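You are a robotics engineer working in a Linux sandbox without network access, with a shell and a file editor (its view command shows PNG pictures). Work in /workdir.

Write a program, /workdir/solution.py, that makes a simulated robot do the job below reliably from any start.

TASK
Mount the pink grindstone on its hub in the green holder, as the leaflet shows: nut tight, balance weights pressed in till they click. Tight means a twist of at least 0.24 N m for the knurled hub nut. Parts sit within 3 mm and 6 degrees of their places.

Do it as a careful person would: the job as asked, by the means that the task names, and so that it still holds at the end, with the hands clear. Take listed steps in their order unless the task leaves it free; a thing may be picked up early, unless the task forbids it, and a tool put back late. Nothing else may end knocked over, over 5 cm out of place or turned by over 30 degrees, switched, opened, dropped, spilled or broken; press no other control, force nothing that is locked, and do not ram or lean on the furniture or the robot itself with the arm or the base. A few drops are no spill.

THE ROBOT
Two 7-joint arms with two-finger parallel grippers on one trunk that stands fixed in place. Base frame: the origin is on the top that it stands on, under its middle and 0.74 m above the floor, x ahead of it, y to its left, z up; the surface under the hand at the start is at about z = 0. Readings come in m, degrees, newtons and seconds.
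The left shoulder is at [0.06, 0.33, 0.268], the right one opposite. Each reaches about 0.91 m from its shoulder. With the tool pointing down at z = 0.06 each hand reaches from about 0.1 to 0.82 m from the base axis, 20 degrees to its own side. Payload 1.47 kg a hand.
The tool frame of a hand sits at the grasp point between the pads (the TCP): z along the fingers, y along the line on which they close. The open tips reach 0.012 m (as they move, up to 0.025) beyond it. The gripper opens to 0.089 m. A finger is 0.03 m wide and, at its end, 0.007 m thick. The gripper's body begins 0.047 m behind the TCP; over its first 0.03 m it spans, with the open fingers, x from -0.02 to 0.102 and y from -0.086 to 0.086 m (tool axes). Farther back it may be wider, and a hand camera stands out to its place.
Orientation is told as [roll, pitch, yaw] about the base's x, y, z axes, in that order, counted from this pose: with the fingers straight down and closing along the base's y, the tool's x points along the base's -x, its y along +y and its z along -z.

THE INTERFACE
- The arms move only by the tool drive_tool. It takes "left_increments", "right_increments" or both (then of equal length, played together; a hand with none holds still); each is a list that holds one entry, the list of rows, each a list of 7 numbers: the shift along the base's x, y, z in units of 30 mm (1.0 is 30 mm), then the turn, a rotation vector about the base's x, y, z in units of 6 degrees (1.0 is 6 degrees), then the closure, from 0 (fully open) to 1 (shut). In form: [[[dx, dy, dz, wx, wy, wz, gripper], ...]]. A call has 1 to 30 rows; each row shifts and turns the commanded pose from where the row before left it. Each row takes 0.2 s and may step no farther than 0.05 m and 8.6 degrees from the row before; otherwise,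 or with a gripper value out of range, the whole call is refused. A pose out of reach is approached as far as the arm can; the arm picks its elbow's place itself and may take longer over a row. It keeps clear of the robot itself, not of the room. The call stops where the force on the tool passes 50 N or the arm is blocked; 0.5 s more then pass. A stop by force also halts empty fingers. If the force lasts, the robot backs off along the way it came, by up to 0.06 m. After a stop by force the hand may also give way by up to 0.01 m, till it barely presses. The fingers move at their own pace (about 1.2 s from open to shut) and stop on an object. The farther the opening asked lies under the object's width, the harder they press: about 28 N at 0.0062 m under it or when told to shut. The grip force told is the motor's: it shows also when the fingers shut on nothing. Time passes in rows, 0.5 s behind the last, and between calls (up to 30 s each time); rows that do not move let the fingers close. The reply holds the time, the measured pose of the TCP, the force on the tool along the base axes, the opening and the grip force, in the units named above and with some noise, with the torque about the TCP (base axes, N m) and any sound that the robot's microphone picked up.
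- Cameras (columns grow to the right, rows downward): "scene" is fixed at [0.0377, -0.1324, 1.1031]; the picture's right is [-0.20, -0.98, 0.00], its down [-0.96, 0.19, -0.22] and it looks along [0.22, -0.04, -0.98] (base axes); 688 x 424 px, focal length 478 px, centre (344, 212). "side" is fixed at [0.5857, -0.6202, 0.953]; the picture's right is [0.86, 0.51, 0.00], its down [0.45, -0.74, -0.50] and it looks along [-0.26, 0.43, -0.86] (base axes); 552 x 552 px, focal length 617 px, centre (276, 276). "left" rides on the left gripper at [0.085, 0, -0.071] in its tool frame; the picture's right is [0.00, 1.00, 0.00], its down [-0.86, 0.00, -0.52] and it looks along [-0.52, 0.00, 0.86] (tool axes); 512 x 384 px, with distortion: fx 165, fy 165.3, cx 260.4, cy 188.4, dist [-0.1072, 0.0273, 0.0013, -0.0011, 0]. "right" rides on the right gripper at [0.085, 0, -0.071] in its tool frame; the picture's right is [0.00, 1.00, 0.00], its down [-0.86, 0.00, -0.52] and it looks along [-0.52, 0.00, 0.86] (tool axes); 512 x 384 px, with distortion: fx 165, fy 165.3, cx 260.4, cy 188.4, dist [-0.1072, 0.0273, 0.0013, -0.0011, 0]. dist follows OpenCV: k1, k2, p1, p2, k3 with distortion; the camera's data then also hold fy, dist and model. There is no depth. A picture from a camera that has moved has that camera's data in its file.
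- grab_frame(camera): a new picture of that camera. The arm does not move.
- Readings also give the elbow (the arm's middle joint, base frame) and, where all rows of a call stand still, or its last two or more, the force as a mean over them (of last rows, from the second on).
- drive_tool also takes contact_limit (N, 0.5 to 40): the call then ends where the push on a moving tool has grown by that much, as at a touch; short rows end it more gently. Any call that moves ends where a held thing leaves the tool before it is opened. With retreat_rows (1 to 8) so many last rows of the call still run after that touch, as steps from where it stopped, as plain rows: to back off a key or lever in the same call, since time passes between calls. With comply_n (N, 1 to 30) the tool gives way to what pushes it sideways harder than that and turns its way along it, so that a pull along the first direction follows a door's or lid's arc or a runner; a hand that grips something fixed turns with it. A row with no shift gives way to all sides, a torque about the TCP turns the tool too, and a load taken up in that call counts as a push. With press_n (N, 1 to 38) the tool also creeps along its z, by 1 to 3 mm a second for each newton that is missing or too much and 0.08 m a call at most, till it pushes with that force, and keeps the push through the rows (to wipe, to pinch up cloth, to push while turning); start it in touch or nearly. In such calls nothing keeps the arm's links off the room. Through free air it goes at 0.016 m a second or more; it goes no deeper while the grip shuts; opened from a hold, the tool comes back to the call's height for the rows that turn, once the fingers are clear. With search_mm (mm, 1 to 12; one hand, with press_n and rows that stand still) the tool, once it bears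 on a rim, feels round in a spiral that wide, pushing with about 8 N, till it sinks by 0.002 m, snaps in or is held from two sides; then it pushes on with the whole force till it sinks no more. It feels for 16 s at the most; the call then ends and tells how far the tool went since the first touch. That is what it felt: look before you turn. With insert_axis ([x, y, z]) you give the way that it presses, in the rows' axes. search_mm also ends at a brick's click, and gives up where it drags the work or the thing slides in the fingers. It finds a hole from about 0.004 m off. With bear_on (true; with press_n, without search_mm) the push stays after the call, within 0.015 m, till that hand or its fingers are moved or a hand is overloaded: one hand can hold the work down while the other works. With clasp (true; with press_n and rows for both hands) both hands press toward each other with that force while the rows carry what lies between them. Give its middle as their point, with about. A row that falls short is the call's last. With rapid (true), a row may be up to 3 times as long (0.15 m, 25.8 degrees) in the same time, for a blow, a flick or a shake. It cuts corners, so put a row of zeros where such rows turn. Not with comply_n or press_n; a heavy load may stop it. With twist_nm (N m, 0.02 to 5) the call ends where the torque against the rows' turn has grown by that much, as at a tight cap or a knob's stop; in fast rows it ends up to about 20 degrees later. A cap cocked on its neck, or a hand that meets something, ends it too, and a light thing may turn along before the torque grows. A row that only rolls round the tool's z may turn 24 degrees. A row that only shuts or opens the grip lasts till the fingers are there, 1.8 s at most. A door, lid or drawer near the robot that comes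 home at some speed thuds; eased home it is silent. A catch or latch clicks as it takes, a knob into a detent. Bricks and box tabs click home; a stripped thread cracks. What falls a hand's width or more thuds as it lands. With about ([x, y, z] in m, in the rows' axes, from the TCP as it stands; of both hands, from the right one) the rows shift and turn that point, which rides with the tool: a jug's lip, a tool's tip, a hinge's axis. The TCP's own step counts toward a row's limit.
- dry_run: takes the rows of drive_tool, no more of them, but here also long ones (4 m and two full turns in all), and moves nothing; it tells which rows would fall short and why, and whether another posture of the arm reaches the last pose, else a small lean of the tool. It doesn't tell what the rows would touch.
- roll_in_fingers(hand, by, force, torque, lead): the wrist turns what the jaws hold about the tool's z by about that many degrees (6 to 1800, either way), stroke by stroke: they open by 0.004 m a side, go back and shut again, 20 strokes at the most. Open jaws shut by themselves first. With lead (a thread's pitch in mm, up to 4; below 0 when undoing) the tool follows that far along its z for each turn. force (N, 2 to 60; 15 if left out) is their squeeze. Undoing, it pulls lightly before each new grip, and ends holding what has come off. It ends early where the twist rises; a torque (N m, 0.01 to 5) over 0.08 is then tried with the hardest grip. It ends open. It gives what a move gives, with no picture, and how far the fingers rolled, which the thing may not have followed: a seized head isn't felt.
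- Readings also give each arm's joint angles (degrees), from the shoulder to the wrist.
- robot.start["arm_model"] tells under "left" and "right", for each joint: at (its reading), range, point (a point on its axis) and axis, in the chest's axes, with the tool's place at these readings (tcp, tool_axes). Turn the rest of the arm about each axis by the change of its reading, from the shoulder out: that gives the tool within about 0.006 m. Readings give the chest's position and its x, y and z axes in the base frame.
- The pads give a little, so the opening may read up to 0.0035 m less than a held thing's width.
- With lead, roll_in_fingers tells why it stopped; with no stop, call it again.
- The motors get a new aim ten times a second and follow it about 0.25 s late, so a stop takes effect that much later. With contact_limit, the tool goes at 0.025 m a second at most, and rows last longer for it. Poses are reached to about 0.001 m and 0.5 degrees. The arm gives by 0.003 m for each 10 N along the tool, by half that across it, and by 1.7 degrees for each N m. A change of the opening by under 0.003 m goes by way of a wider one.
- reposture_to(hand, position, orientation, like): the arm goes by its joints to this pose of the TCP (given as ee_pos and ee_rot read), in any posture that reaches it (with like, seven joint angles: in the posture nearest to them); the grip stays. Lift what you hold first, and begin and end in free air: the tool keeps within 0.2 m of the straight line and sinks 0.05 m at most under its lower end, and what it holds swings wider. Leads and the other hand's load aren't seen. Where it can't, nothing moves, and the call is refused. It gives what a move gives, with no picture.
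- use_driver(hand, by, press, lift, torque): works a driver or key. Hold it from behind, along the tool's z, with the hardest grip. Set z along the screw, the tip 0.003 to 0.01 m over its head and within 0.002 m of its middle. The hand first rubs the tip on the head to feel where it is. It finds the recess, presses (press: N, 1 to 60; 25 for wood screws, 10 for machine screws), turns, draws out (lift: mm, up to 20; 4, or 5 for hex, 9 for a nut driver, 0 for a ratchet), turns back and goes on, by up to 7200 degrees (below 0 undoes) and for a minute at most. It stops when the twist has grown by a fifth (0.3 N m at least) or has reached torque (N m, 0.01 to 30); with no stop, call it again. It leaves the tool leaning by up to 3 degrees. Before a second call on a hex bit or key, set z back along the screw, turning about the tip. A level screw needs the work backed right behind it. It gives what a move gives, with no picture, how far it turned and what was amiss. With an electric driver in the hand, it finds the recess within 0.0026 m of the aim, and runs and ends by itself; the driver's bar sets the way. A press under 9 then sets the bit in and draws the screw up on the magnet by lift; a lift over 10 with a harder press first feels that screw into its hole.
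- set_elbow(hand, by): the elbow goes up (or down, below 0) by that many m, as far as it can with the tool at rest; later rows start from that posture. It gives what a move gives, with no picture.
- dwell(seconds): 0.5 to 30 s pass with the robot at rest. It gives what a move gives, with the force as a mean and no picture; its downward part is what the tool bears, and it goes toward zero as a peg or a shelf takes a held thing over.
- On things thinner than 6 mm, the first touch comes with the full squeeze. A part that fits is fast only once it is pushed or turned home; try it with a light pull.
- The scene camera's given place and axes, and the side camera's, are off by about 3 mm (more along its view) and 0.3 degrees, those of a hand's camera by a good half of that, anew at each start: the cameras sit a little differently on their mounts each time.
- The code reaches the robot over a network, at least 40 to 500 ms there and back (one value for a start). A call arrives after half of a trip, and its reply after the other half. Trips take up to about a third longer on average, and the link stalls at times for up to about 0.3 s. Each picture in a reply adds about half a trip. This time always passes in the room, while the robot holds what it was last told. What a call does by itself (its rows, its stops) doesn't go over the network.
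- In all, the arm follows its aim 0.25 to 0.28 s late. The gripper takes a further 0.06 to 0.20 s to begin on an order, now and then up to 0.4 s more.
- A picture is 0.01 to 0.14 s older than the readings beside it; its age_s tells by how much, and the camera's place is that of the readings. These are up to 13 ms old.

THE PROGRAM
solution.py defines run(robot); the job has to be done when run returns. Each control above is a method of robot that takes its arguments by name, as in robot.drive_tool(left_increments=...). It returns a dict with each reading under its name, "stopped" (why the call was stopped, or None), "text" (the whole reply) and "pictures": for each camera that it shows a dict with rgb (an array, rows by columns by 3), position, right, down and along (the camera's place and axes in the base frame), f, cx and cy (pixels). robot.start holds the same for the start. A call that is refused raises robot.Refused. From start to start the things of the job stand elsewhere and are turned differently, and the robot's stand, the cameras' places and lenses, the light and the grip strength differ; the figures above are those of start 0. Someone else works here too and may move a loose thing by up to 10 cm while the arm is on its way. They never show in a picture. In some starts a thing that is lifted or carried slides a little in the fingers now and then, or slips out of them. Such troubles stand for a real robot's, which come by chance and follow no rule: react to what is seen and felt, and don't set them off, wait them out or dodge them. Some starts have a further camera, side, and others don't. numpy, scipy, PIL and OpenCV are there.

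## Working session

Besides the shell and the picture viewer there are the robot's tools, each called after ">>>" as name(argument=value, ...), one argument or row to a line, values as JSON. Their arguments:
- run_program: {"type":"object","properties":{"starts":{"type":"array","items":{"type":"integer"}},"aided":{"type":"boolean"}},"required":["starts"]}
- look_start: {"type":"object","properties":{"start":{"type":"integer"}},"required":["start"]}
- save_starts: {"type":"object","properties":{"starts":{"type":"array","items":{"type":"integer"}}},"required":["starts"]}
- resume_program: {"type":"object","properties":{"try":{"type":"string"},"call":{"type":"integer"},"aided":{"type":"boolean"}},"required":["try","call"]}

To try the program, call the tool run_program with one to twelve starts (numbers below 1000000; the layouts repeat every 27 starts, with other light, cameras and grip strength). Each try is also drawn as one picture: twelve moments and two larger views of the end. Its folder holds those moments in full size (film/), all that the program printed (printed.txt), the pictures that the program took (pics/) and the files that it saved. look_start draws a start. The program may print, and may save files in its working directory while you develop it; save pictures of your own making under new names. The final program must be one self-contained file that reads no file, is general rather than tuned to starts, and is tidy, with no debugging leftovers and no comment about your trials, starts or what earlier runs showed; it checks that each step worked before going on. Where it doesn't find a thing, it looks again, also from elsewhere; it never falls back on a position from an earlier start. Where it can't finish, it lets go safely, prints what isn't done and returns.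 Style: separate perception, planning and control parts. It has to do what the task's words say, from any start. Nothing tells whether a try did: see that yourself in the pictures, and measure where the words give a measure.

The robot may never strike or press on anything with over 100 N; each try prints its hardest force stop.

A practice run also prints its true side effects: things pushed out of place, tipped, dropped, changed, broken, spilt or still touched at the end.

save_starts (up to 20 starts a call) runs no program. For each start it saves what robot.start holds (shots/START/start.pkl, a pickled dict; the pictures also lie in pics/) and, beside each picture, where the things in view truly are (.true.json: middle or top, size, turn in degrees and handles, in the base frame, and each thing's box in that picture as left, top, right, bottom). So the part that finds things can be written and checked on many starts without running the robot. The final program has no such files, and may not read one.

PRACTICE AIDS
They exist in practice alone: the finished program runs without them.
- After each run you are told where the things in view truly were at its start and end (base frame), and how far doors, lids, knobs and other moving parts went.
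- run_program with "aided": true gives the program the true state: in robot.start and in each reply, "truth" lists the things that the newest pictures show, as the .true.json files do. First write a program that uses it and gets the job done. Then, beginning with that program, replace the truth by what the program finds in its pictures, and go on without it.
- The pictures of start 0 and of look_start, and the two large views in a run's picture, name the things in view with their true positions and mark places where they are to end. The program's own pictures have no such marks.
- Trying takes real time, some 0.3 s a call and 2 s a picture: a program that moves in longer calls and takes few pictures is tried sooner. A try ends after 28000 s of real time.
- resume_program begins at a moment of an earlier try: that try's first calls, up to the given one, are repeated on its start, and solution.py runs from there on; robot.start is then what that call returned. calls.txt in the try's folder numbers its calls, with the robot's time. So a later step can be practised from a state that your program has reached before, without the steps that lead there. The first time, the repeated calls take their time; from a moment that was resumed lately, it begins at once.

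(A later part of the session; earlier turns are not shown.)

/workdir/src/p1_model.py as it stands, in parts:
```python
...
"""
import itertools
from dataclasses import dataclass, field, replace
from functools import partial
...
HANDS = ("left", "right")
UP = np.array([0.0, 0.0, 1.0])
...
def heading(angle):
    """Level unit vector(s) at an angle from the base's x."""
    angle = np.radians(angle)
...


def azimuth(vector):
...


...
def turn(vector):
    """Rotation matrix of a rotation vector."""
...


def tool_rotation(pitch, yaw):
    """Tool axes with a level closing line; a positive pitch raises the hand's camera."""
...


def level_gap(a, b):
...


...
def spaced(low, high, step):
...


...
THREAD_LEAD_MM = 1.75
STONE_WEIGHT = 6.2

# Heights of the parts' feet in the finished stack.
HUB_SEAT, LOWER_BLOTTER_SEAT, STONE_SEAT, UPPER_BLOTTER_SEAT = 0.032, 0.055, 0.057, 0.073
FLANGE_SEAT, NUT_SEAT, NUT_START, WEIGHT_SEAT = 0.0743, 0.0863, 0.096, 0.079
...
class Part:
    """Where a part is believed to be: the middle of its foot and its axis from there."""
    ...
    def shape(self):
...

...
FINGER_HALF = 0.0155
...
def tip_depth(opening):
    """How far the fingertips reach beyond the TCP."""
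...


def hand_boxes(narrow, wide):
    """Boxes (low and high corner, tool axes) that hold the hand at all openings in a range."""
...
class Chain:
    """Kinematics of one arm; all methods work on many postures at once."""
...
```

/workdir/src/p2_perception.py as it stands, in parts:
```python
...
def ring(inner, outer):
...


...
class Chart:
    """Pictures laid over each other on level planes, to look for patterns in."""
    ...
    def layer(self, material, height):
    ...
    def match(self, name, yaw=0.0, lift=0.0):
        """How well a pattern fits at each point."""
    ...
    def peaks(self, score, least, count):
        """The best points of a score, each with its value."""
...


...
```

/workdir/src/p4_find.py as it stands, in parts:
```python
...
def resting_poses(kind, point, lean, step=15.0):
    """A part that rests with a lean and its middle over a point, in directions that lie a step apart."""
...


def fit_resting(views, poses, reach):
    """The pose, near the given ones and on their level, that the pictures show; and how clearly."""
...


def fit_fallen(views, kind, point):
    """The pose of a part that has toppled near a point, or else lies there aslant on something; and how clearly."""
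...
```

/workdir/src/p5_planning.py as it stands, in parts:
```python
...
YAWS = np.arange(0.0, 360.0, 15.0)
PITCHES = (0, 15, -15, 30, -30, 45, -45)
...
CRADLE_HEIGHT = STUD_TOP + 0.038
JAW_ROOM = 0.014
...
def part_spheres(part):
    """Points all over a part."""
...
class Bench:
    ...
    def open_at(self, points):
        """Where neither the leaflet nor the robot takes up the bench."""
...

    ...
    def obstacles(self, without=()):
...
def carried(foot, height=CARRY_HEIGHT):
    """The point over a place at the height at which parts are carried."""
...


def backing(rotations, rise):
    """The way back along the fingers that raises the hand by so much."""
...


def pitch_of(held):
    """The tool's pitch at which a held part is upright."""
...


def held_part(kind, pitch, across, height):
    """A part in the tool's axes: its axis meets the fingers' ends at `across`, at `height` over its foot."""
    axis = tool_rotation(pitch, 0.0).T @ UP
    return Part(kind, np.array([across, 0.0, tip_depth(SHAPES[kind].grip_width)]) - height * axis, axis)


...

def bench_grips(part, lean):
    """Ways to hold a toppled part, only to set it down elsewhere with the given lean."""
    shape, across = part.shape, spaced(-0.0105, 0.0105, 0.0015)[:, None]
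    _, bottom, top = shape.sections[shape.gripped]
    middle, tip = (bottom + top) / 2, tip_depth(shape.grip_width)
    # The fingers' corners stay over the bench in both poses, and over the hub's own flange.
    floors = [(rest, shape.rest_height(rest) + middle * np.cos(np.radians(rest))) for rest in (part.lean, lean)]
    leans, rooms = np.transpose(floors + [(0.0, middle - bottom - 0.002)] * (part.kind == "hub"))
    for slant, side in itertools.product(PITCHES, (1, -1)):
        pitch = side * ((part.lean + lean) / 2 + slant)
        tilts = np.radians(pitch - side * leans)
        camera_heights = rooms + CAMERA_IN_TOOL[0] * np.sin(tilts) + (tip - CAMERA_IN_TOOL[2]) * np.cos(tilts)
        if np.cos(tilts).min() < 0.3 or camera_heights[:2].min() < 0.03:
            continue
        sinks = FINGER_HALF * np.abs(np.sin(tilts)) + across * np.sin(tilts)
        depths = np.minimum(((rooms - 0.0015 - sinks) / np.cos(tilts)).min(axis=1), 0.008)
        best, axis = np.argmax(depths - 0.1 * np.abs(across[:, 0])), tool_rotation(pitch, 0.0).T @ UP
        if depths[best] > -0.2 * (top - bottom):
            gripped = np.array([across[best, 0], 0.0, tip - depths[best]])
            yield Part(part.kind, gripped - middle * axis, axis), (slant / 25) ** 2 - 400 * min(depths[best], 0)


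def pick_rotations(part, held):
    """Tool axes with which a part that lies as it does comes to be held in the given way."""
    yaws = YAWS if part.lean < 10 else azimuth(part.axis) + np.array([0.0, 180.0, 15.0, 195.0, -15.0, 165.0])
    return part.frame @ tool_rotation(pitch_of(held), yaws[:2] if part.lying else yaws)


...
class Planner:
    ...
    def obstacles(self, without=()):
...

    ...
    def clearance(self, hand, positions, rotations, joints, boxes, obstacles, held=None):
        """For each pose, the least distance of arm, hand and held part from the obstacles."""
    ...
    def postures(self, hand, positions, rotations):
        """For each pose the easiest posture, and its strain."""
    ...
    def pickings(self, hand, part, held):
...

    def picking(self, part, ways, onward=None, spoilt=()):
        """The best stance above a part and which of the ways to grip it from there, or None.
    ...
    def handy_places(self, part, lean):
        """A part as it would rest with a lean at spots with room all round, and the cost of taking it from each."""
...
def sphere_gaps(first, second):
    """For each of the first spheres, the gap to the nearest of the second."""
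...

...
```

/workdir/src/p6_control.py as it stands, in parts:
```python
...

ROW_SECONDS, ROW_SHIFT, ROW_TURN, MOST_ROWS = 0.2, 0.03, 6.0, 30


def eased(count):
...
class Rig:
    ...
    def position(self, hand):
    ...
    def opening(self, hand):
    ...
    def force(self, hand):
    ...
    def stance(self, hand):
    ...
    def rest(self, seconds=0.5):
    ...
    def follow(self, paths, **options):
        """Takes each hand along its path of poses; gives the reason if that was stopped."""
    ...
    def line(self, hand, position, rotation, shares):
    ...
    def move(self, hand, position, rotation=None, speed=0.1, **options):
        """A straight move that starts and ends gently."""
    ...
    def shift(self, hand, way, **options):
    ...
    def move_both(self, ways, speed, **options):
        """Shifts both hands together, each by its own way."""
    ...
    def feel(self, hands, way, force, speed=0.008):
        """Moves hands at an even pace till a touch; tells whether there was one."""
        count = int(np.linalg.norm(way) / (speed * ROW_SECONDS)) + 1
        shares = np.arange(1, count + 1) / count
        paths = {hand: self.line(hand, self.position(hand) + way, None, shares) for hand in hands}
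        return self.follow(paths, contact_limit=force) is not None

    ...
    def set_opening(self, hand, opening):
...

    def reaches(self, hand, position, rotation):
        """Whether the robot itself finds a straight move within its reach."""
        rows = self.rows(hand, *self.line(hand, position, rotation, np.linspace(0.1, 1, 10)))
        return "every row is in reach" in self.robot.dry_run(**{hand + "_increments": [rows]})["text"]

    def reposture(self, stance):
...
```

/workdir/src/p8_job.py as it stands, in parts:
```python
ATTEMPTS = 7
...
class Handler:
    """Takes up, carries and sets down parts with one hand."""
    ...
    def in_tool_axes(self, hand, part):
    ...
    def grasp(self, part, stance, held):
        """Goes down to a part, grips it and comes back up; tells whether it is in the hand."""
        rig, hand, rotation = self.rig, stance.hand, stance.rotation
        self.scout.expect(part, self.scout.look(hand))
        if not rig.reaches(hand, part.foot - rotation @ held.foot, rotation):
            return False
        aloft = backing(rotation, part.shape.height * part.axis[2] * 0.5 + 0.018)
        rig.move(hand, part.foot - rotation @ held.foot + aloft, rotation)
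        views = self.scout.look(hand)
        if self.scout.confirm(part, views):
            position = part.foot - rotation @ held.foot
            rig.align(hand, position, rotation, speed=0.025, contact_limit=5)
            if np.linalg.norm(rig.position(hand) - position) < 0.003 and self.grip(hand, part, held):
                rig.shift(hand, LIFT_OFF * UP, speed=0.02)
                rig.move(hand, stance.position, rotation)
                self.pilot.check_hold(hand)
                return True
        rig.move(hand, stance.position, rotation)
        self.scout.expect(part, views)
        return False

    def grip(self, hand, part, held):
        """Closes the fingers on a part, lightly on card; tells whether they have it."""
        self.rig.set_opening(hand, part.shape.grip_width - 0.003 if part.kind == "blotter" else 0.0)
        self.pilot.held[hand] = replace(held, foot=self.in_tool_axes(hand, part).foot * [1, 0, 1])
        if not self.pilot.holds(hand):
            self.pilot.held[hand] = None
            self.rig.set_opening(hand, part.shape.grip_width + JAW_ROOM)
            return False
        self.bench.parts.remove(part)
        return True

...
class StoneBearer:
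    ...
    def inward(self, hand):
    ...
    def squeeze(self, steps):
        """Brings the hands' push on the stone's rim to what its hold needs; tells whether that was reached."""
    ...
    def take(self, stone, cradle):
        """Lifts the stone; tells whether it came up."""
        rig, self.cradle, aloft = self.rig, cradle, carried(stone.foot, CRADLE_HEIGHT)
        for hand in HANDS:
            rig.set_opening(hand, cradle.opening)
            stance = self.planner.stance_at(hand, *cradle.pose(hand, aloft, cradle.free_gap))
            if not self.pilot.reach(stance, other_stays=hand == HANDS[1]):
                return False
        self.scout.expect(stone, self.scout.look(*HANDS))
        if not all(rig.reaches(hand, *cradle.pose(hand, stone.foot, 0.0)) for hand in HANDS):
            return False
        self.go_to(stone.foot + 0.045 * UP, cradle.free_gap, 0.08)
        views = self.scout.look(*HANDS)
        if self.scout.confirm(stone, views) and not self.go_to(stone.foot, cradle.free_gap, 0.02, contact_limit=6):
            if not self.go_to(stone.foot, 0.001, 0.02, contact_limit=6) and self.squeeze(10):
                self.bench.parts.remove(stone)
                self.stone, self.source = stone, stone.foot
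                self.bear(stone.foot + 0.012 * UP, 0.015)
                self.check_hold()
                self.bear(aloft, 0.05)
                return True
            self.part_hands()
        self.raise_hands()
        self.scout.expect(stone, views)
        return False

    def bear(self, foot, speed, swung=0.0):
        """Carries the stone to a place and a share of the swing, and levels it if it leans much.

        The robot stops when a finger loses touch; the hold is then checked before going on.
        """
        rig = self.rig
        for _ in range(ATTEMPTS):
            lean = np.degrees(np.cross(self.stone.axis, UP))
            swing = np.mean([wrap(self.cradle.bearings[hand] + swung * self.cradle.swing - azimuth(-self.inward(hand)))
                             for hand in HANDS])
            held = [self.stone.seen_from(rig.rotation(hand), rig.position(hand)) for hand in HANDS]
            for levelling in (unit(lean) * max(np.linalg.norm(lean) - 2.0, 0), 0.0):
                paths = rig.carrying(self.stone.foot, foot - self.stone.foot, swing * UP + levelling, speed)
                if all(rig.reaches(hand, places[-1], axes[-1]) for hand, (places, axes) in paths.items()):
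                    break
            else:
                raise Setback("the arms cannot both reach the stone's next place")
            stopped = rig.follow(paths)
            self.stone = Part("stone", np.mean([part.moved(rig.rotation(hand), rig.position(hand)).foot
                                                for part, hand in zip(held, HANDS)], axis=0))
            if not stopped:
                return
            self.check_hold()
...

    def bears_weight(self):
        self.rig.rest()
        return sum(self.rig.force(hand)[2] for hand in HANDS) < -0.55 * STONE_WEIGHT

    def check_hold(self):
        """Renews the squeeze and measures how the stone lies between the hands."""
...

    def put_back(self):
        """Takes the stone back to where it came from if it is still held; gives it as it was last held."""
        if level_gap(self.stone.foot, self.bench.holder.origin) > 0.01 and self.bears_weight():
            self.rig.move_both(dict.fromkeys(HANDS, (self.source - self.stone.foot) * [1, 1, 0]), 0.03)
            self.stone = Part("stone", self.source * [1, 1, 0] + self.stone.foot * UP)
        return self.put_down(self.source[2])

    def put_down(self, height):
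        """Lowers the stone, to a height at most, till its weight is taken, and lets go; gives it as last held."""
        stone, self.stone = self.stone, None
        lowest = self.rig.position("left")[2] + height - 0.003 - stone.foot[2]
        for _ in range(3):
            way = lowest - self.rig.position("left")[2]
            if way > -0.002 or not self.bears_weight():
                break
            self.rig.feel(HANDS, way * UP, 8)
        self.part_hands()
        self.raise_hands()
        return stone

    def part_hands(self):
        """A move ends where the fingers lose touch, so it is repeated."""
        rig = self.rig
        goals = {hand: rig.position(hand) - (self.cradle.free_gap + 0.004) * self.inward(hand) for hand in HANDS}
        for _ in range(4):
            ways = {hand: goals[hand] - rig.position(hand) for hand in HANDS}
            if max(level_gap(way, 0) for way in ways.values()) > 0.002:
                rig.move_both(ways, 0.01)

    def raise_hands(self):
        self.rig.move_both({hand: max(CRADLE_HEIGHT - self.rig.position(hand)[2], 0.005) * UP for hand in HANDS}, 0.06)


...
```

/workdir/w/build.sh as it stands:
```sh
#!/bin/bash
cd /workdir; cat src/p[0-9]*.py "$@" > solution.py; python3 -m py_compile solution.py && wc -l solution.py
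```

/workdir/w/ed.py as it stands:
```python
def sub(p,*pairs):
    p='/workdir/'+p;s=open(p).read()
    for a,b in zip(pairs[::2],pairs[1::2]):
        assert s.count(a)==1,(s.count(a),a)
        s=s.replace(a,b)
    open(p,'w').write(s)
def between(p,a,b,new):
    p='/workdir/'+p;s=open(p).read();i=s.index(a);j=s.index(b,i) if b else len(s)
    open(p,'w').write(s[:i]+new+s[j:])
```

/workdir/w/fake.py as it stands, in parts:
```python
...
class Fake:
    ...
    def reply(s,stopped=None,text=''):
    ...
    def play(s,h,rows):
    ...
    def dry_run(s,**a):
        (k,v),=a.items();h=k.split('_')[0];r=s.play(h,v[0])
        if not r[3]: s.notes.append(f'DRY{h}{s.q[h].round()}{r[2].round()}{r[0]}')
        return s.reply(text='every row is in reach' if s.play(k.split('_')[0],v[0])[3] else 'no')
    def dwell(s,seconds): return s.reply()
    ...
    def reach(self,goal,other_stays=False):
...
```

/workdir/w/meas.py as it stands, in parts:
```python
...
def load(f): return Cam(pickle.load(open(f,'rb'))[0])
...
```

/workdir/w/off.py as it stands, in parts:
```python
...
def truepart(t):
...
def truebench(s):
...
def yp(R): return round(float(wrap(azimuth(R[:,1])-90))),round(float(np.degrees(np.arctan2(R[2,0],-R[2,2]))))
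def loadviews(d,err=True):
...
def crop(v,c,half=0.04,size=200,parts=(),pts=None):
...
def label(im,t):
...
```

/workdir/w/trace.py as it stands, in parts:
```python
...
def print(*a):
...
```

```bash
cd /workdir/w; cat > e1.py <<'EOF'
from ed import *
sub('src/p6_control.py',
'''    def reaches(self, hand, position, rotation):
        """Whether the robot itself finds a straight move within its reach."""
        rows = self.rows(hand, *self.line(hand, position, rotation, np.linspace(0.1, 1, 10)))
        return "every row is in reach" in self.robot.dry_run(**{hand + "_increments": [rows]})["text"]
''','''    def reaches(self, poses):
        """Whether the robot itself finds straight moves of the hands to their poses within its reach."""
        rows = {hand + "_increments": [self.rows(hand, *self.line(hand, *pose, np.linspace(0.1, 1, 10)))]
                for hand, pose in poses.items()}
        return "every row is in reach" in self.robot.dry_run(**rows)["text"]
''',
'''        """Moves hands at an even pace till a touch; tells whether there was one."""''',
'''        """Moves hands at an even pace till a touch; gives the reason if that was stopped."""''',
'''        return self.follow(paths, contact_limit=force) is not None''','''        return self.follow(paths, contact_limit=force)''')
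sub('src/p8_job.py',
'if not rig.reaches(hand, part.foot - rotation @ held.foot, rotation):','if not rig.reaches({hand: (part.foot - rotation @ held.foot, rotation)}):',
'if not all(rig.reaches(hand, *cradle.pose(hand, stone.foot, 0.0)) for hand in HANDS):','if not rig.reaches({hand: cradle.pose(hand, stone.foot, 0.0) for hand in HANDS}):',
'if all(rig.reaches(hand, places[-1], axes[-1]) for hand, (places, axes) in paths.items()):','if rig.reaches({hand: (places[-1], axes[-1]) for hand, (places, axes) in paths.items()}):',
'''    def bears_weight(self):
        self.rig.rest()
        return sum(self.rig.force(hand)[2] for hand in HANDS) < -0.55 * STONE_WEIGHT

''','')
between('src/p8_job.py','    def put_back(self):','    def raise_hands','''    def put_back(self):
        """Sets the stone down on the hub if it is over that, or else where it came from; gives it as last held."""
        if level_gap(self.stone.foot, self.bench.holder.origin) < 0.01:
            return self.put_down(STONE_SEAT)
        if level_gap(self.stone.foot, self.source) > 0.004 and self.squeeze(4):
            with contextlib.suppress(Setback):
                self.bear(carried(self.source, CRADLE_HEIGHT), 0.03)
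        return self.put_down(self.source[2])

    def put_down(self, height):
        """Lowers the stone till it bears on something, at a height at the latest; lets go and gives it as last held."""
        rig, stone, self.stone = self.rig, self.stone, None
        lowest = rig.position("left")[2] + height - 0.003 - stone.foot[2]
        apart = {hand: rig.position(hand) - (self.cradle.free_gap + 0.004) * self.inward(hand) for hand in HANDS}
        for _ in range(ATTEMPTS):
            stopped = rig.feel(HANDS, (lowest - rig.position("left")[2]) * UP, 8)
            if LOST_TOUCH not in (stopped or "") or rig.position("left")[2] < lowest + 0.006 or not self.squeeze(3):
                break
        self.part_hands(apart)
        self.raise_hands()
        return stone

    def part_hands(self, goals):
        """A move ends where the fingers lose touch, so it is repeated."""
        for _ in range(4):
            ways = {hand: (goals[hand] - self.rig.position(hand)) * [1, 1, 0] for hand in HANDS}
            if max(map(np.linalg.norm, ways.values())) > 0.002:
                self.rig.move_both(ways, 0.01)

''')
sub('src/p8_job.py','''            self.part_hands()
        self.raise_hands()
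        self.scout.expect''','''            self.part_hands({hand: cradle.pose(hand, stone.foot, cradle.free_gap + 0.003)[0] for hand in HANDS})
        self.raise_hands()
        self.scout.expect''')
sub('src/p6_control.py','ROW_SECONDS, ROW_SHIFT, ROW_TURN, MOST_ROWS = 0.2, 0.03, 6.0, 30\n','ROW_SECONDS, ROW_SHIFT, ROW_TURN, MOST_ROWS = 0.2, 0.03, 6.0, 30\nLOST_TOUCH = "the held thing left the tool"\n')
sub('src/p1_model.py','import itertools\n','import contextlib\nimport itertools\n','STONE_WEIGHT = 6.2\n','')
sub('w/fake.py','''        (k,v),=a.items();h=k.split('_')[0];r=s.play(h,v[0])
        if not r[3]: s.notes.append(f'DRY{h}{s.q[h].round()}{r[2].round()}{r[0]}')
        return s.reply(text='every row is in reach' if s.play(k.split('_')[0],v[0])[3] else 'no')''','''        ok=all(s.play(k.split('_')[0],v[0])[3] for k,v in a.items())
        if not ok: s.notes.append('DRY')
        return s.reply(text='every row is in reach' if ok else 'no')''')
EOF
python3 e1.py; cd ..; grep -n STONE_WEIGHT src/*; w/build.sh
cat > w/c22.py <<'EOF'
from off import *
S=pickle.load(open('/workdir/shots/22/start.pkl','rb'));ch={h:Chain(S,h) for h in HANDS}
b=truebench(22);b.surveyed=True;o=b.holder.origin;print(o,b.holder.yaw,b.fixtures)
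b.parts=[Part(k,o+h*UP,mounted=True) for k,h in (('hub',HUB_SEAT),('stone',STONE_SEAT),('flange',FLANGE_SEAT),('nut',NUT_SEAT))]
w=Part('weight',np.array([.3091,-.3006,.006]),heading(3.2));b.parts.append(w)
P=Planner(ch,b)
for lean in (0,90):
    pl=P.handy_places(w,lean);print(lean,[(p.foot,round(e,1)) for p,e in pl])
    for held,c in bench_grips(w,lean):
        R=pick_rotations(w,held);out=[]
        for h in HANDS:
            pos=w.foot-R@held.foot;q,s=P.postures(h,pos,R)
            out.append((s.round(1),(P.clearance(h,pos,R,q,hand_boxes(.012,.026),P.obstacles([w]))*1000).round(1),len(P.pickings(h,w,held))))
        print(round(pitch_of(held)),[yp(r) for r in R],round(c,1),out)
EOF
cd w; python3 c22.py
```

```text
2269 solution.py
[ 0.334 -0.171  0.   ] 0.0 {'crate': Place(origin=array([ 0.671, -0.581,  0.   ]), yaw=3.0), 'board': Place(origin=array([0.483, 0.037, 0.   ]), yaw=-86.0), 'block': Place(origin=array([ 0.255, -0.41 ,  0.   ]), yaw=-90.0)}
0 [(array([ 0.174, -0.111,  0.   ]), np.float64(2.0)), (array([0.334, 0.009, 0.   ]), np.float64(2.0)), (array([ 0.433, -0.471,  0.   ]), np.float64(2.0))]
-30 [(3, 60), (-177, -120)] 0.4 [(array([inf, inf]), array([ -10. , -180.4]), 0), (array([inf, 0.2]), array([ -10. , -180.4]), 0)]
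90 [(array([0.325, 0.   , 0.006]), np.float64(1.4)), (array([0.265, 0.   , 0.006]), np.float64(1.5)), (array([ 0.225, -0.04 ,  0.006]), np.float64(1.6))]
90 [(3, 180), (-177, 0)] 0.0 [(array([inf,  0.]), array([-264.4,    0. ]), 0), (array([inf,  0.]), array([-264.4,    0. ]), 0)]
-90 [(3, 0), (-177, -180)] 0.0 [(array([ 0., inf]), array([   0. , -264.4]), 0), (array([inf, inf]), array([   0. , -264.4]), 0)]
105 [(3, -165), (-177, 15)] 0.4 [(array([inf,  0.]), array([-271.,    0.]), 0), (array([inf, inf]), array([-271.,    0.]), 0)]
-105 [(3, -15), (-177, 165)] 0.4 [(array([ 0., inf]), array([   0., -271.]), 0), (array([inf, inf]), array([   0., -271.]), 0)]
75 [(3, 165), (-177, -15)] 0.4 [(array([inf, 0.1]), array([-271.,    0.]), 0), (array([inf,  0.]), array([-271.,    0.]), 0)]
-75 [(3, 15), (-177, -165)] 0.4 [(array([0.1, inf]), array([   0., -271.]), 0), (array([inf, inf]), array([   0., -271.]), 0)]
120 [(3, -150), (-177, 30)] 1.4 [(array([inf, 0.1]), array([-258.3,  -22.8]), 0), (array([inf, inf]), array([-258.3,    0. ]), 0)]
-120 [(3, -30), (-177, 150)] 1.4 [(array([0.1, inf]), array([ -21.2, -258.3]), 0), (array([inf, inf]), array([   0. , -258.3]), 0)]
60 [(3, 150), (-177, -30)] 1.4 [(array([inf, inf]), array([-258.3,    0. ]), 0), (array([inf,  0.]), array([-258.3,    0. ]), 0)]
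-60 [(3, 30), (-177, -150)] 1.4 [(array([inf, inf]), array([   0. , -258.3]), 0), (array([inf, inf]), array([   0. , -258.3]), 0)]
135 [(3, -135), (-177, 45)] 3.2 [(array([inf, 0.2]), array([-227.4,  -48.6]), 0), (array([inf, inf]), array([-227.4,   -9.2]), 0)]
-45 [(3, 45), (-177, -135)] 3.2 [(array([inf, inf]), array([  -6.3, -227.4]), 0), (array([inf,  4.]), array([  -6.3, -227.4]), 0)]
```

```bash
cd /workdir; grep -n "grip_width" src/*; cat src/p4_find.py
```

```text
src/p1_model.py:101:    def grip_width(self):
src/p5_planning.py:149:        return np.degrees(np.arcsin(self.opening / SHAPES["stone"].grip_width))
src/p5_planning.py:186:    return Part(kind, np.array([across, 0.0, tip_depth(SHAPES[kind].grip_width)]) - height * axis, axis)
src/p5_planning.py:213:    middle, tip = (bottom + top) / 2, tip_depth(shape.grip_width)
src/p5_planning.py:315:        rotations, width = tool_rotation(pitch_of(held), yaws), held.shape.grip_width
src/p5_planning.py:320:        rotations, width = pick_rotations(part, held), part.shape.grip_width
src/p6_control.py:234:        return -0.0024 < self.rig.opening(hand) - self.held[hand].shape.grip_width < 0.003
src/p8_job.py:64:            self.rig.set_opening(stance.hand, part.shape.grip_width + JAW_ROOM)
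src/p8_job.py:93:        self.rig.set_opening(hand, part.shape.grip_width - 0.003 if part.kind == "blotter" else 0.0)
src/p8_job.py:97:            self.rig.set_opening(hand, part.shape.grip_width + JAW_ROOM)
src/p8_job.py:143:        rig.set_opening(hand, part.shape.grip_width + (0.008 if part.kind == "weight" else JAW_ROOM))
src/p8_job.py:378:                self.handler.press(origin + (seat + part.shape.height) * UP, YAWS, SHAPES["hub"].grip_width + 0.009, 5)
src/p8_job.py:445:        rig.set_opening(hand, nut.shape.grip_width + JAW_ROOM)


LEVEL = np.eye(3)[:2]
LEAST_SUPPORT = {"stone": 0.45, "blotter": 0.5, "flange": 0.42, "hub": 0.33, "nut": 0.4, "weight": 0.45}
SURE_SUPPORT = {"stone": 0.6, "blotter": 0.76, "flange": 0.65, "hub": 0.55, "nut": 0.62, "weight": 0.8}


def best_views(views, point):
    """The hand cameras' views that show a point best."""
    shown = [view for view in views
             if view.camera in HANDS and view.sees(point[None])[0] and unit(view.origin - point)[2] > 0.45]
    return sorted(shown, key=lambda view: view.pixel_size(point) / unit(view.origin - point)[2])[:3]


def leaning(part, step, most):
    """The part as it is, and turned about its middle in all directions by whole steps."""
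    vectors = sorted(lattice(*[spaced(-most, most, step)] * 2) @ LEVEL, key=np.linalg.norm)
    rotations = turn([vector for vector in vectors if np.linalg.norm(vector) < most + 1])
    return [part.moved(rotation, part.middle - rotation @ part.middle) for rotation in rotations]


def resting_poses(kind, point, lean, step=15.0):
    """A part that rests with a lean and its middle over a point, in directions that lie a step apart."""
    shape = SHAPES[kind]
    axes = turn(lean * heading(np.arange(0.0, 360.0, step if lean else 360.0))) @ UP
    return [Part(kind, point + shape.rest_height(lean) * UP - shape.height / 2 * axis * [1, 1, 0], axis)
            for axis in axes]


def fit_resting(views, poses, reach):
    """The pose, near the given ones and on their level, that the pictures show; and how clearly."""
    views = best_views(views, poses[0].middle)
    return fit_part(views, poses, LEVEL, reach, [UP]) if views else (poses[0], 0.0)


def fit_fallen(views, kind, point):
    """The pose of a part that has toppled near a point, or else lies there aslant on something; and how clearly."""
    shape, views = SHAPES[kind], best_views(views, point)
    if shape.toppled:
        poses = [pose for lean in shape.toppled for pose in resting_poses(kind, point, lean)]
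        return fit_resting(views, poses, 0.007 + 0.15 * shape.height)
    poses = [pose for height in (0.003, 0.011, 0.019, 0.027)
             for pose in leaning(Part(kind, point * [1, 1, 0] + height * UP), 13, 39) if -0.004 < pose.ground]
    return fit_part(views, poses, np.eye(3), 0.01, LEVEL) if len(views) > 1 else (poses[0], 0.0)


def find_parts(chart, kind, height, allowed):
    """The parts of a kind that rest at a height, each after a measure of how sure that is."""
    score = np.max([chart.match(name, lift=height) for name in (kind, "lying " + kind) if name in PATTERNS], axis=0)
    found, least = [], LEAST_SUPPORT[kind]
    for point, value in chart.peaks(np.where(allowed, score, -1), 0.2, COUNTS[kind] + 3):
        part, support = fit_resting(chart.views, [Part(kind, point + height * UP)], 0.009)
        if support < SURE_SUPPORT[kind]:
            fallen, more = fit_fallen(chart.views, kind, point + height * UP)
            part, support = (fallen, more - 0.05) if more - 0.05 > support else (part, support)
        if support > least:
            found.append((support + 0.3 * value, part))
    return found


def find_fixtures(bench, views):
    chart = Chart(views, *bench.bounds(), 0.003)
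    allowed, any_yaw = bench.covers(chart.points, 0.06), np.arange(0.0, 180.0, 6.0)
    yaws = {"crate": bench.holder.yaw + np.array([0, 90]), "block": any_yaw, "board": any_yaw}
    found = {name: chart.best_place(name, yaws[name], allowed) for name in yaws}
    return {name: place for name, (place, score) in found.items() if score > 0.3}


def find_loose_parts(bench, views, low, high):
    """The parts that the views show within a rectangle, as many as are still to be mounted."""
    chart = Chart(views, low, high, 0.002)
    allowed, parts = bench.open_at(chart.points), []
    for kind in COUNTS:
        wanted = len(parts) + bench.unmounted(kind)
        found = [entry for height, level in bench.levels(kind, chart.points) if wanted > len(parts)
                 for entry in find_parts(chart, kind, height, allowed & level)]
        for _, part in sorted(found, key=lambda entry: -entry[0]):
            if len(parts) < wanted and all(level_gap(part.middle, known.middle) > 0.011 for known in parts):
                parts.append(part)
                allowed &= level_gap(chart.points, part.middle) > min(part.shape.radius + 0.004, 0.045)
    return parts


def fit_held(views, part, closing):
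    """A part between fingers that close along the given line, after it may have slid down in them."""
    slides = [UP, 0.15 * closing]
    _, unmoved = fit_part(views, [part], 0.2 * np.array(slides), 0.004)
    slid, support = fit_part(views, [part.moved(np.eye(3), -0.006 * UP)], slides, 0.007)
    return (slid, support) if support > unmoved + 0.05 else (part, unmoved)


def fit_stacked(views, kind, origin, heights):
    """The pose of a part on or near the holder's axis: upright at one of the heights, or caught at a slant."""
    fits = [fit_part(views, [Part(kind, origin + height * UP) for height in heights], np.eye(3), 0.008, LEVEL)]
    if fits[0][1] < SURE_SUPPORT[kind]:
        caught = {"hub": COLLAR_TOP, "nut": STUD_TOP}.get(kind, SPIGOT_TOP) - 0.003
        slanted = [pose for height in (caught, caught - 0.008)
                   for pose in leaning(Part(kind, origin + height * UP), 10, 40 if kind == "blotter" else 30)]
        fits.append(fit_part(views, slanted, np.eye(3), 0.008, LEVEL))
    return max(fits, key=lambda fit: fit[1])


def find_holes(views, flange):
    """The middles of the flange's three holes, and how clearly they show."""
    angles, around = np.arange(0.0, 120.0, 0.5), heading(np.arange(0.0, 360.0, 20.0))
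    middles = flange.foot + flange.shape.height * UP + HOLE_CIRCLE * heading(angles[:, None] + [0, 120, 240])
    points = middles[:, :, None] + np.vstack([0.003 * around, 0.0038 * around])
    directions = np.broadcast_to(np.cross(UP, np.tile(around, (2, 1))), points.shape).reshape(-1, 3)
    points, total, count = points.reshape(-1, 3), 0.0, 1.0
    for view in views:
        seen = in_sight(view, points, "flange").reshape(len(angles), -1)
        total += (seen * edge_support(view, *edge_pixels(view, points, directions)).reshape(seen.shape)).sum(axis=1)
        count += seen.sum(axis=1)
    support = ndimage.gaussian_filter1d(total / count, 3, mode="wrap")
    return middles[support.argmax()], support.max() - np.median(support)
```

```bash
cd /workdir/w; cat > e2.py <<'EOF'
from ed import *
sub('src/p5_planning.py',
'''def held_part(kind, pitch''','''def held_endways(held):
    return abs(held.axis[1]) > 0.7


def span(held):
    """How wide a held part is between the fingers."""
    return held.shape.height if held_endways(held) else held.shape.grip_width


def held_part(kind, pitch''',
'''    shape, across = part.shape, spaced(-0.0105, 0.0105, 0.0015)[:, None]
''','''    shape, across = part.shape, spaced(-0.0105, 0.0105, 0.0015)[:, None]
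    if lean == round(part.lean) == 90:
        yield from end_grips(part)
''',
'''def bench_grips(part, lean):''','''def end_grips(part):
    """Ways to hold a lying part from end to end, near a corner of the fingers."""
    inset, length = 0.53 * part.shape.radius, part.shape.height
    for side, end in itertools.product((1, -1), repeat=2):
        foot = np.array([side * (FINGER_HALF - inset), -end * length / 2, tip_depth(length) - inset])
        yield Part(part.kind, foot, np.array([0.0, end, 0.0])), 2.5


def bench_grips(part, lean):''',
'''    yaws = YAWS if part.lean < 10 else''','''    if held_endways(held):
        return np.array([tool_rotation(pitch, azimuth(part.axis * held.axis[1]) - 90) for pitch in PITCHES])
    yaws = YAWS if part.lean < 10 else''',
'rotations, width = pick_rotations(part, held), part.shape.grip_width','rotations, width = pick_rotations(part, held), span(held)',
'rotations, width = tool_rotation(pitch_of(held), yaws), held.shape.grip_width','rotations, width = tool_rotation(pitch_of(held), yaws), span(held)')
sub('src/p6_control.py','self.rig.opening(hand) - self.held[hand].shape.grip_width','self.rig.opening(hand) - span(self.held[hand])')
sub('src/p8_job.py','self.rig.set_opening(stance.hand, part.shape.grip_width + JAW_ROOM)','self.rig.set_opening(stance.hand, span(held) + JAW_ROOM)',
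'self.rig.set_opening(hand, part.shape.grip_width - 0.003 if','self.rig.set_opening(hand, span(held) - 0.003 if',
'self.rig.set_opening(hand, part.shape.grip_width + JAW_ROOM)','self.rig.set_opening(hand, span(held) + JAW_ROOM)',
'''        self.pilot.held[hand] = replace(held, foot=self.in_tool_axes(hand, part).foot * [1, 0, 1])''',
'''        across, _, along = self.in_tool_axes(hand, part).foot
        self.pilot.held[hand] = replace(held, foot=np.array([across, held.foot[1], along]))''',
'rig.set_opening(hand, part.shape.grip_width + (0.008','rig.set_opening(hand, span(self.pilot.held[hand]) + (0.008')
EOF
python3 e2.py; cd ..; w/build.sh
cat > w/c22.py <<'EOF'
from off import *
import multiprocessing as mp
def go(n):
    S=pickle.load(open(f'/workdir/shots/{n}/start.pkl','rb'));ch={h:Chain(S,h) for h in HANDS}
    b=truebench(n);b.surveyed=True;o=b.holder.origin;rng=np.random.default_rng(n)
    base=[Part(k,o+h*UP,mounted=True) for k,h in (('hub',HUB_SEAT),('stone',STONE_SEAT),('flange',FLANGE_SEAT),('nut',NUT_SEAT))]
    out=[]
    for r in (0.09,0.11,0.13,0.15):
        s=''
        for i in range(4):
            b.parts=list(base);P=Planner(ch,b)
            while True:
                w=resting_poses('weight',o+r*heading(rng.uniform(0,360)),90)[rng.integers(24)]
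                ob=P.obstacles();ob=ob[ob[:,2]-ob[:,3]<0.04]*[1,1,0,1]
                if sphere_gaps(part_spheres(w)*[1,1,0,1],ob).min()>0.003 and b.open_at(w.foot[None])[0]: break
            if n==22 and r==0.13 and i==0: w=Part('weight',np.array([.3091,-.3006,.006]),heading(3.2))
            b.parts.append(w);pl=P.picking(w,bench_grips(w,90))
            s+='-(%.0f)'%(1000*sphere_gaps(part_spheres(w)*[1,1,0,1],ob).min()) if pl is None else 'E' if held_endways(pl[1]) else 'a'
        out.append(s)
    print(n,*out,flush=True)
with mp.get_context('fork').Pool(2) as P: P.map(go,[22,0,3,5,8,11,17,20],1)
EOF
cd w; time OMP_NUM_THREADS=1 python3 c22.py
```

```text
2291 solution.py
0 a-(23)-(10)-(9) aaaa aaaa aaaa
22 -(11)aEE a-(36)EE EEaa aaaa
5 a-(4)-(11)a aEaa aEaE aaaa
3 -(11)E-(16)a aEaa Ea-(11)E aaa-(15)
8 -(16)-(15)a-(6) EaEE aaEa aaaa
11 -(22)-(21)-(8)a Eaa-(20) aaaa aaaa
20 E-(24)-(6)-(18) EaEa a-(19)Ea aaaa
17 a-(21)-(23)-(22) aaEE -(4)aEE -(16)aaa
real	0m32.460s
user	1m2.637s
sys	0m0.079s
```

```bash
cd /workdir; cat src/p2_perception.py
```

```text
# ======================================================================================
# Perception: from pictures to the places of things
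# ======================================================================================

CAMERA_AXES = ("right", "down", "along")


class View:
    """A picture with its camera, and with the robot's links and the parts that may hide things in it.

    Colours are divided by that of the bench, which takes out the light and the camera's cast.
    """
    CONTRASTS = np.array([[0.33, 0.33, 0.33], [2.0, -2.0, 0.0], [1.0, 1.0, -2.0]]).T

    def __init__(self, camera, picture, links, hands, bench_colour=None):
        self.camera, self.links, self.hands = camera, links, hands
        self.screens = []
        left, _, right = np.linalg.svd([picture[axis] for axis in CAMERA_AXES])
        self.given_axes, self.given_origin = left @ right, np.array(picture["position"], float)
        self.axes, self.origin = self.given_axes, self.given_origin
        self.focal = np.array([picture["f"], picture.get("fy", picture["f"])])
        self.centre = np.array([picture["cx"], picture["cy"]]) - 0.5
        self.distortion = picture.get("dist", np.zeros(5))
        self.colour = cv2.GaussianBlur(np.asarray(picture["rgb"], np.float32), (0, 0), 0.6)
        self.bench_colour = self.measure_bench() if bench_colour is None else bench_colour
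        self.colour /= self.bench_colour

    def measure_bench(self):
        bench = lattice(spaced(0.1, 0.5, 0.02), spaced(-0.45, 0.25, 0.02), [0.0])
        bench = bench[self.sees(bench)]
        colours = self.sample(self.project(bench)) if len(bench) > 50 else self.colour.reshape(-1, 3)
        levels = colours.sum(axis=1, keepdims=True) + 1
        return np.median(colours / levels, axis=0) * np.median(levels)

    def remount(self, error):
        """Allows for a camera that sits shifted and turned on its mount (camera's axes)."""
        self.origin = self.given_origin + error[:3] @ self.given_axes
        self.axes = turn(error[3:]).T @ self.given_axes

    def project(self, points):
        local = (points - self.origin) @ self.axes.T
        x, y = np.moveaxis(np.clip(local[..., :2] / np.maximum(local[..., 2:], 1e-6), -4, 4), -1, 0)
        k1, k2, p1, p2, k3 = self.distortion
        r2 = x * x + y * y
        radial = 1 + r2 * (k1 + r2 * (k2 + r2 * k3))
        bent = np.stack([x * radial + 2 * p1 * x * y + p2 * (r2 + 2 * x * x),
                         y * radial + 2 * p2 * x * y + p1 * (r2 + 2 * y * y)], axis=-1)
        return bent * self.focal + self.centre

    def sample(self, pixels):
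        table = pixels.reshape(-1, pixels.shape[-2], 2).astype(np.float32)
        colours = cv2.remap(self.colour, table, None, cv2.INTER_LINEAR, borderMode=cv2.BORDER_REPLICATE)
        return colours.reshape(pixels.shape[:-1] + (3,))

    def contrast(self, pixels, directions):
        """The change of colour over one pixel along each direction."""
        change = self.sample(pixels + 0.75 * directions) - self.sample(pixels - 0.75 * directions)
        return np.linalg.norm(change @ self.CONTRASTS, axis=-1) / 1.5

    def pixel_size(self, points):
        return np.linalg.norm(points - self.origin, axis=-1) / self.focal[0]

    def sees(self, points):
        """Which points lie in the picture with no part of the robot before them."""
        pixels = self.project(points)
        seen = np.all((pixels > 2) & (pixels < np.array(self.colour.shape[1::-1]) - 3), axis=1)
        rays = points - self.origin
        centres = self.links[:, :3] - self.origin
        along = unit(rays) @ centres.T
        nearest = np.clip(along, 0, np.linalg.norm(rays, axis=1, keepdims=True))
        gaps = (centres ** 2).sum(axis=1) - 2 * nearest * along + nearest ** 2
        seen &= np.all(gaps > self.links[:, 3] ** 2, axis=1)
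        for position, rotation, boxes in self.hands:
            corners = boxes - (self.origin - position) @ rotation
            corners = corners[np.any(corners[:, 0] * corners[:, 1] > 0, axis=1)]
            local = (rays @ rotation + 1e-12)[:, None]
            first, second = corners[:, 0] / local, corners[:, 1] / local
            enter, leave = np.minimum(first, second).max(axis=2), np.maximum(first, second).min(axis=2)
            seen &= ~np.any((enter < leave) & (enter > 0) & (enter < 1), axis=1)
        return seen


def ramp(values, zero, one):
    return np.clip((values - zero) / (one - zero), 0, 1)


MATERIALS = {
    "green": lambda light, red, yellow: ramp(red, -0.05, -0.14) * ramp(yellow, -0.25, -0.1),
    "pink": lambda light, red, yellow: ramp(red, 0.06, 0.16) * ramp(yellow - 0.6 * red, 0.04, -0.03),
    "blue": lambda light, red, yellow: ramp(yellow, -0.25, -0.45) * ramp(red, -0.08, -0.16),
    "brass": lambda light, red, yellow: ramp(yellow, 0.2, 0.42) * ramp(red, -0.1, -0.02),
    "wood": lambda light, red, yellow: ramp(red, 0.03, 0.07) * ramp(yellow - 0.6 * red, 0.0, 0.04),
    "grey": lambda light, red, yellow: ramp(yellow, -0.025, -0.09) * ramp(red, -0.2, -0.12),
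    "dark": lambda light, red, yellow: ramp(light, -0.15, -0.7) * ramp(yellow, 0.02, -0.05),
    "black": lambda light, red, yellow: ramp(light, -0.7, -1.2),
}


def likeness(colours, material):
    """How much each colour looks like a material, from 0 to 1."""
    red, green, blue = np.moveaxis(np.log((colours + 0.1) / 1.1), -1, 0)
    return MATERIALS[material]((red + green + blue) / 3, red - green, (red + green) / 2 - blue)


def ring(inner, outer):
    points = lattice(*[spaced(-outer, outer, 0.001)] * 2)
    radii = np.linalg.norm(points, axis=1)
    return points[(radii >= inner) & (radii <= outer)]


def oblong(half_x, half_y, band=1.0):
    """Points of a rectangle, or of a band along the inside of its edge."""
    points = lattice(spaced(-half_x, half_x, 0.002), spaced(-half_y, half_y, 0.002))
    return points[np.any(np.abs(points) >= [half_x - band, half_y - band], axis=1)]


def leaflet_pattern():
    pattern = [("grey", 0.0, oblong(0.01, 0.2) - [0.015, 0], -0.25)]
    across = spaced(-LEAFLET_WIDTH / 2 - 0.04, LEAFLET_WIDTH / 2 + 0.04, 0.002)
    inward = LEAFLET_WIDTH / 2 - np.abs(across)
    for up, share in ((0.012, 0.3), (0.08, 0.2), (0.17, 0.25), (0.26, 0.25)):
        points = leaflet_points(across, up)
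        for chosen, weight in ((inward > 0, 0.5), ((inward > 0) & (inward < 0.04), 0.5), (inward < 0, -0.6)):
            pattern.append(("grey", points[0, 2], points[chosen, :2], share * weight))
    return pattern


# What each thing looks like from above: material, height, where, and how much that counts.
PATTERNS = {
    "holder": [("green", PLATE_TOP, oblong(0.054, 0.054, 0.014), 1.0),
               ("green", PLATE_TOP, oblong(0.07, 0.07, 0.014), -1.0)],
    "leaflet": leaflet_pattern(),
    "crate": [("black", 0.1, oblong(0.1, 0.15), 0.5), ("black", 0.02, oblong(0.09, 0.14), 0.5),
              ("black", 0.0, oblong(0.13, 0.18, 0.025), -0.2)],
    "block": [("wood", 0.014, oblong(0.0625, 0.017), 1.0), ("pink", 0.046, oblong(0.0625, 0.017), 0.25),
              ("wood", 0.014, oblong(0.0765, 0.031, 0.01), -0.7)],
    "board": [("wood", 0.008, oblong(0.08, 0.03), 1.0), ("blue", 0.022, oblong(0.08, 0.03), 1.0),
              ("wood", 0.008, oblong(0.095, 0.045, 0.01), -0.7)],
    "stone": [("pink", 0.016, ring(0.055, 0.074), 1.0), ("pink", 0.016, ring(0.077, 0.095), -0.8)],
    "blotter": [("blue", 0.002, ring(0.014, 0.028), 1.0), ("blue", 0.002, ring(0.0, 0.011), -0.4),
                ("blue", 0.002, ring(0.031, 0.04), -0.8)],
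    "flange": [("dark", 0.012, ring(0.014, 0.028), 1.0), ("dark", 0.012, ring(0.033, 0.042), -1.0),
               ("grey", 0.004, ring(0.0, 0.008), -0.3), ("grey", 0.012, ring(0.014, 0.028), 0.3)],
    "hub": [("grey", 0.023, ring(0.014, 0.028), 0.8), ("grey", 0.023, ring(0.0, 0.01), 0.2),
            ("grey", 0.023, ring(0.033, 0.042), -1.0)],
    "nut": [("grey", 0.019, ring(0.007, 0.0145), 1.0), ("grey", 0.019, ring(0.019, 0.028), -1.5)],
    "weight": [("brass", 0.021, ring(0.0, 0.005), 0.5), ("brass", 0.011, ring(0.0, 0.005), 0.5),
               ("brass", 0.015, ring(0.016, 0.022), -1.0)],
    "lying weight": [("brass", 0.007, ring(0.0, 0.007), 1.0), ("brass", 0.007, ring(0.016, 0.022), -1.0)],
}


class Chart:
    """Pictures laid over each other on level planes, to look for patterns in."""
    COARSE = 4

    def __init__(self, views, low, high, step):
        self.views, self.step = views, step
        cells = np.ceil((np.asarray(high) - low)[:2] / step / self.COARSE).astype(int)
        self.size = tuple(cells * self.COARSE)
        self.points = self.grid(low, self.size, step)
        self.coarse_points = self.grid(low, cells, step * self.COARSE)
        self.trusts, self.layers = {}, {}

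    @staticmethod
    def grid(low, size, step):
        x, y = (low[i] + (np.arange(size[i]) + 0.5) * step for i in range(2))
        return lattice(x, y, [0.0]).reshape(*size, 3)

    def enlarge(self, coarse):
        return cv2.resize(coarse.astype(np.float32), self.size[::-1], interpolation=cv2.INTER_LINEAR)

    def trust(self, height):
        """How much each picture counts at each point: most where it is fine and looks steeply down."""
        height = round(height / 0.05) * 0.05 + 0.01
        if height not in self.trusts:
            points = self.coarse_points.reshape(-1, 3) + height * UP
            trusts = [view.sees(points) * ramp(unit(view.origin - points)[:, 2], 0.15, 0.8)
                      / (1 + (view.pixel_size(points) / 0.002) ** 3) for view in self.views]
            self.trusts[height] = [self.enlarge(t.reshape(self.coarse_points.shape[:2])) for t in trusts]
        return self.trusts[height]

    def layer(self, material, height):
        if (material, height) not in self.layers:
            total, trusts = np.zeros(self.size, np.float32), self.trust(height)
            for view, trust in zip(self.views, trusts):
                pixels = self.enlarge(view.project(self.coarse_points + height * UP))
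                total += trust * likeness(view.sample(pixels), material)
            self.layers[material, height] = total / np.maximum(sum(trusts), 0.05)
        return self.layers[material, height]

    def match(self, name, yaw=0.0, lift=0.0):
        """How well a pattern fits at each point."""
        score = np.zeros(self.size, np.float32)
        for material, height, points, weight in PATTERNS[name]:
            cells = np.rint(points @ turn(yaw * UP)[:2, :2].T / self.step).astype(int)
            half = np.abs(cells).max()
            kernel = np.zeros((2 * half + 1,) * 2, np.float32)
            np.add.at(kernel, tuple((cells + half).T), weight / len(cells))
            score += cv2.filter2D(self.layer(material, height + lift), -1, kernel, borderType=cv2.BORDER_CONSTANT)
        return score

    def best_place(self, name, yaws, allowed=True):
        """The place where a pattern fits best, and how well."""
        best, best_score = None, -np.inf
        for yaw in yaws:
            score = np.where(allowed, self.match(name, yaw), -1)
            if score.max() > best_score:
                best, best_score = Place(self.points.reshape(-1, 3)[score.argmax()], float(yaw)), score.max()
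        return best, best_score

    def peaks(self, score, least, count):
        """The best points of a score, each with its value."""
        tops = (score >= least) & (score == ndimage.maximum_filter(score, int(0.024 / self.step) | 1))
        order = np.argsort(-score[tops])[:count]
        return list(zip(self.points[tops][order], score[tops][order]))


def find_holder(views):
    chart = Chart(views, (0.0, -0.6), (0.75, 0.5), 0.003)
    place, score = chart.best_place("holder", np.arange(0, 90, 5))
    return place if score > 0.4 else None


def find_leaflet(views, holder):
    """The leaflet faces one of the holder's sides, from beyond it."""
    chart = Chart(views, holder.origin - 0.6, holder.origin + 0.6, 0.006)
    found = []
    for yaw in holder.yaw + np.arange(0, 360, 90):
        if heading(yaw) @ holder.origin > 0:
            local = Place(holder.origin, yaw).to_local(chart.points)
            behind = (local[..., 0] > 0.08) & (local[..., 0] < 0.35) & (np.abs(local[..., 1]) < 0.35)
            found.append(chart.best_place("leaflet", yaw + np.arange(-21, 22, 3), behind))
    place, score = max(found, key=lambda entry: entry[1])
    return place if score > 0.3 else None
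```

```bash
cd /workdir/w; cat > ln.py <<'EOF'
from off import *
V,E=loadviews('/workdir/runs/018_start22')
W=[v for v in V if 62<=v.id<=64]
t=[t for v in W for t in v.truth if 'nut' in t['name']][0];print(t)
p=truepart(t)
ims=[label(crop(v,p.middle,0.05,300),str(v.id)) for v in W]
ch=Chart(W,p.middle-0.075,p.middle+0.075,0.002)
for m in ('grey','dark'):
  for h in (0.022,):
    ims.append(cv2.cvtColor(cv2.resize((ch.layer(m,h)*255).astype(np.uint8),(300,300),interpolation=0),cv2.COLOR_GRAY2BGR))
print(ch.match('nut').max(),ch.peaks(ch.match('nut'),0.05,3))
q,s=fit_fallen(W,'nut',p.middle*[1,1,0]);print(q,s, fit_resting(W,[Part('nut',p.middle*[1,1,0])],0.009))
cv2.imwrite('o.png',np.hstack(ims))
EOF
python3 ln.py
```

```text
{'name': 'knurled hub nut', 'centre': [0.297, -0.342, 0.015], 'size': [0.03, 0.03, 0.019], 'yaw': 160.0, 'tilt': 91, 'foot_top_z': [-0.006, 0.037]}
0.30738723 [(array([ 0.295, -0.338,  0.   ]), np.float32(0.30738723)), (array([ 0.351, -0.316,  0.   ]), np.float32(0.055233054))]
Part(kind='nut', foot=array([ 0.3  , -0.334,  0.015]), axis=array([-0.338, -0.941,  0.   ]), mounted=False) 0.4825949190717903 (Part(kind='nut', foot=array([ 0.297, -0.344,  0.   ]), axis=array([0., 0., 1.]), mounted=False), 0.3355432746617153)
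```

View /workdir/w/o.png

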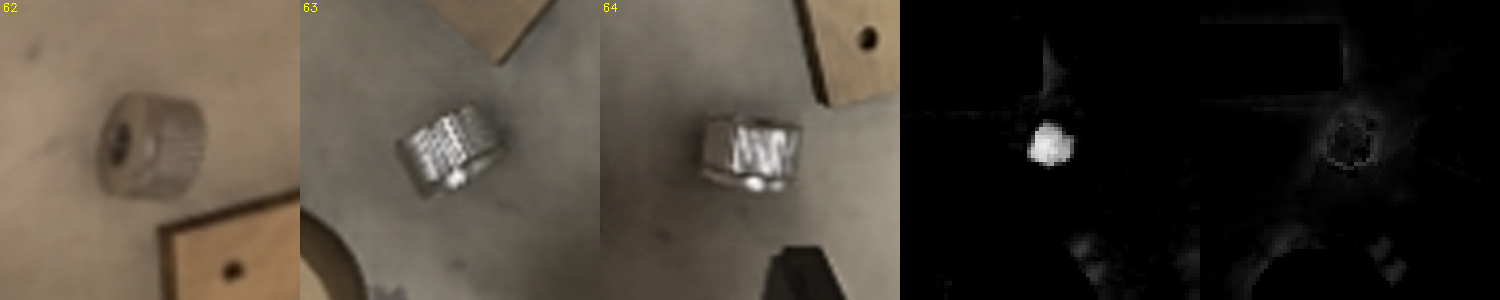

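```bash
cd /workdir/w; cat > e3.py <<'EOF'
from ed import *
sub('src/p2_perception.py','''    "weight": [("brass", 0.021''','''    "lying nut": [("grey", 0.022, ring(0.0, 0.009), 0.8), ("grey", 0.022, ring(0.021, 0.03), -1.5)],
    "weight": [("brass", 0.021''')
EOF
python3 e3.py; cat > drop.py <<'EOF'

_grip = Handler.grip
DROP = {}
def _w(self, hand, part, held):
    r = _grip(self, hand, part, held); rig = self.rig
    if 'rng' not in DROP:
        DROP['rng'] = rng = np.random.default_rng(int(rig.robot.start['pictures']['scene']['rgb'].sum()))
        DROP['todo'] = list(rng.permutation(['hub', 'blotter', 'nut', 'weight', 'flange'])[:3])
    rng = DROP['rng']
    if r and part.kind in DROP['todo']:
        DROP['todo'].remove(part.kind)
        h = rng.uniform(0.015, 0.07); p, R = rig.pose(hand); ask = rig.asked_opening[hand]
        tilt = rng.choice([0, 35, 50]) * (part.kind in ('hub', 'nut')) * (1 if pitch_of(held) <= 0 else -1)
        print(f'DROP {part.kind} {h:.3f} {tilt}')
        rig.shift(hand, 0.012 * UP)
        rig.move(hand, p + backing(R, h + 0.015 * (tilt != 0)) + 0.2 * h * heading(rng.uniform(0, 360)), turn(tilt * R[:, 1]) @ R, contact_limit=5)
        rig.set_opening(hand, span(held) + 0.012); rig.shift(hand, backing(R, 0.04)); rig.set_opening(hand, ask)
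    return r
Handler.grip = _w
EOF
cd ..; python3 w/det.py '01[89]' 2>&1 | tail -30 | cut -c1-200; w/build.sh w/dbg.py w/trace.py w/drop.py
```

```text
018_start10 9 8s
/018_start1 9 14s
018_start13 9 12s
018_start12 9 24s
018_start17 9 14s
018_start21 9 8s
018_start22 9 9s
018_start24 9 14s
018_start26 9 18s
/018_start3 9 21s
/018_start4 9 11s
019_start11 9 15s
/018_start9 9 22s
019_start15 9 15s
019_start12 9 19s
/019_start2 9 8s
019_start17 9 15s
019_start22 9 9s
019_start24 9 13s
/019_start4 9 10s
/019_start3 9 20s
/019_start6 9 10s
/019_start5 9 17s
/019_start7 9 9s
2415 solution.py
```

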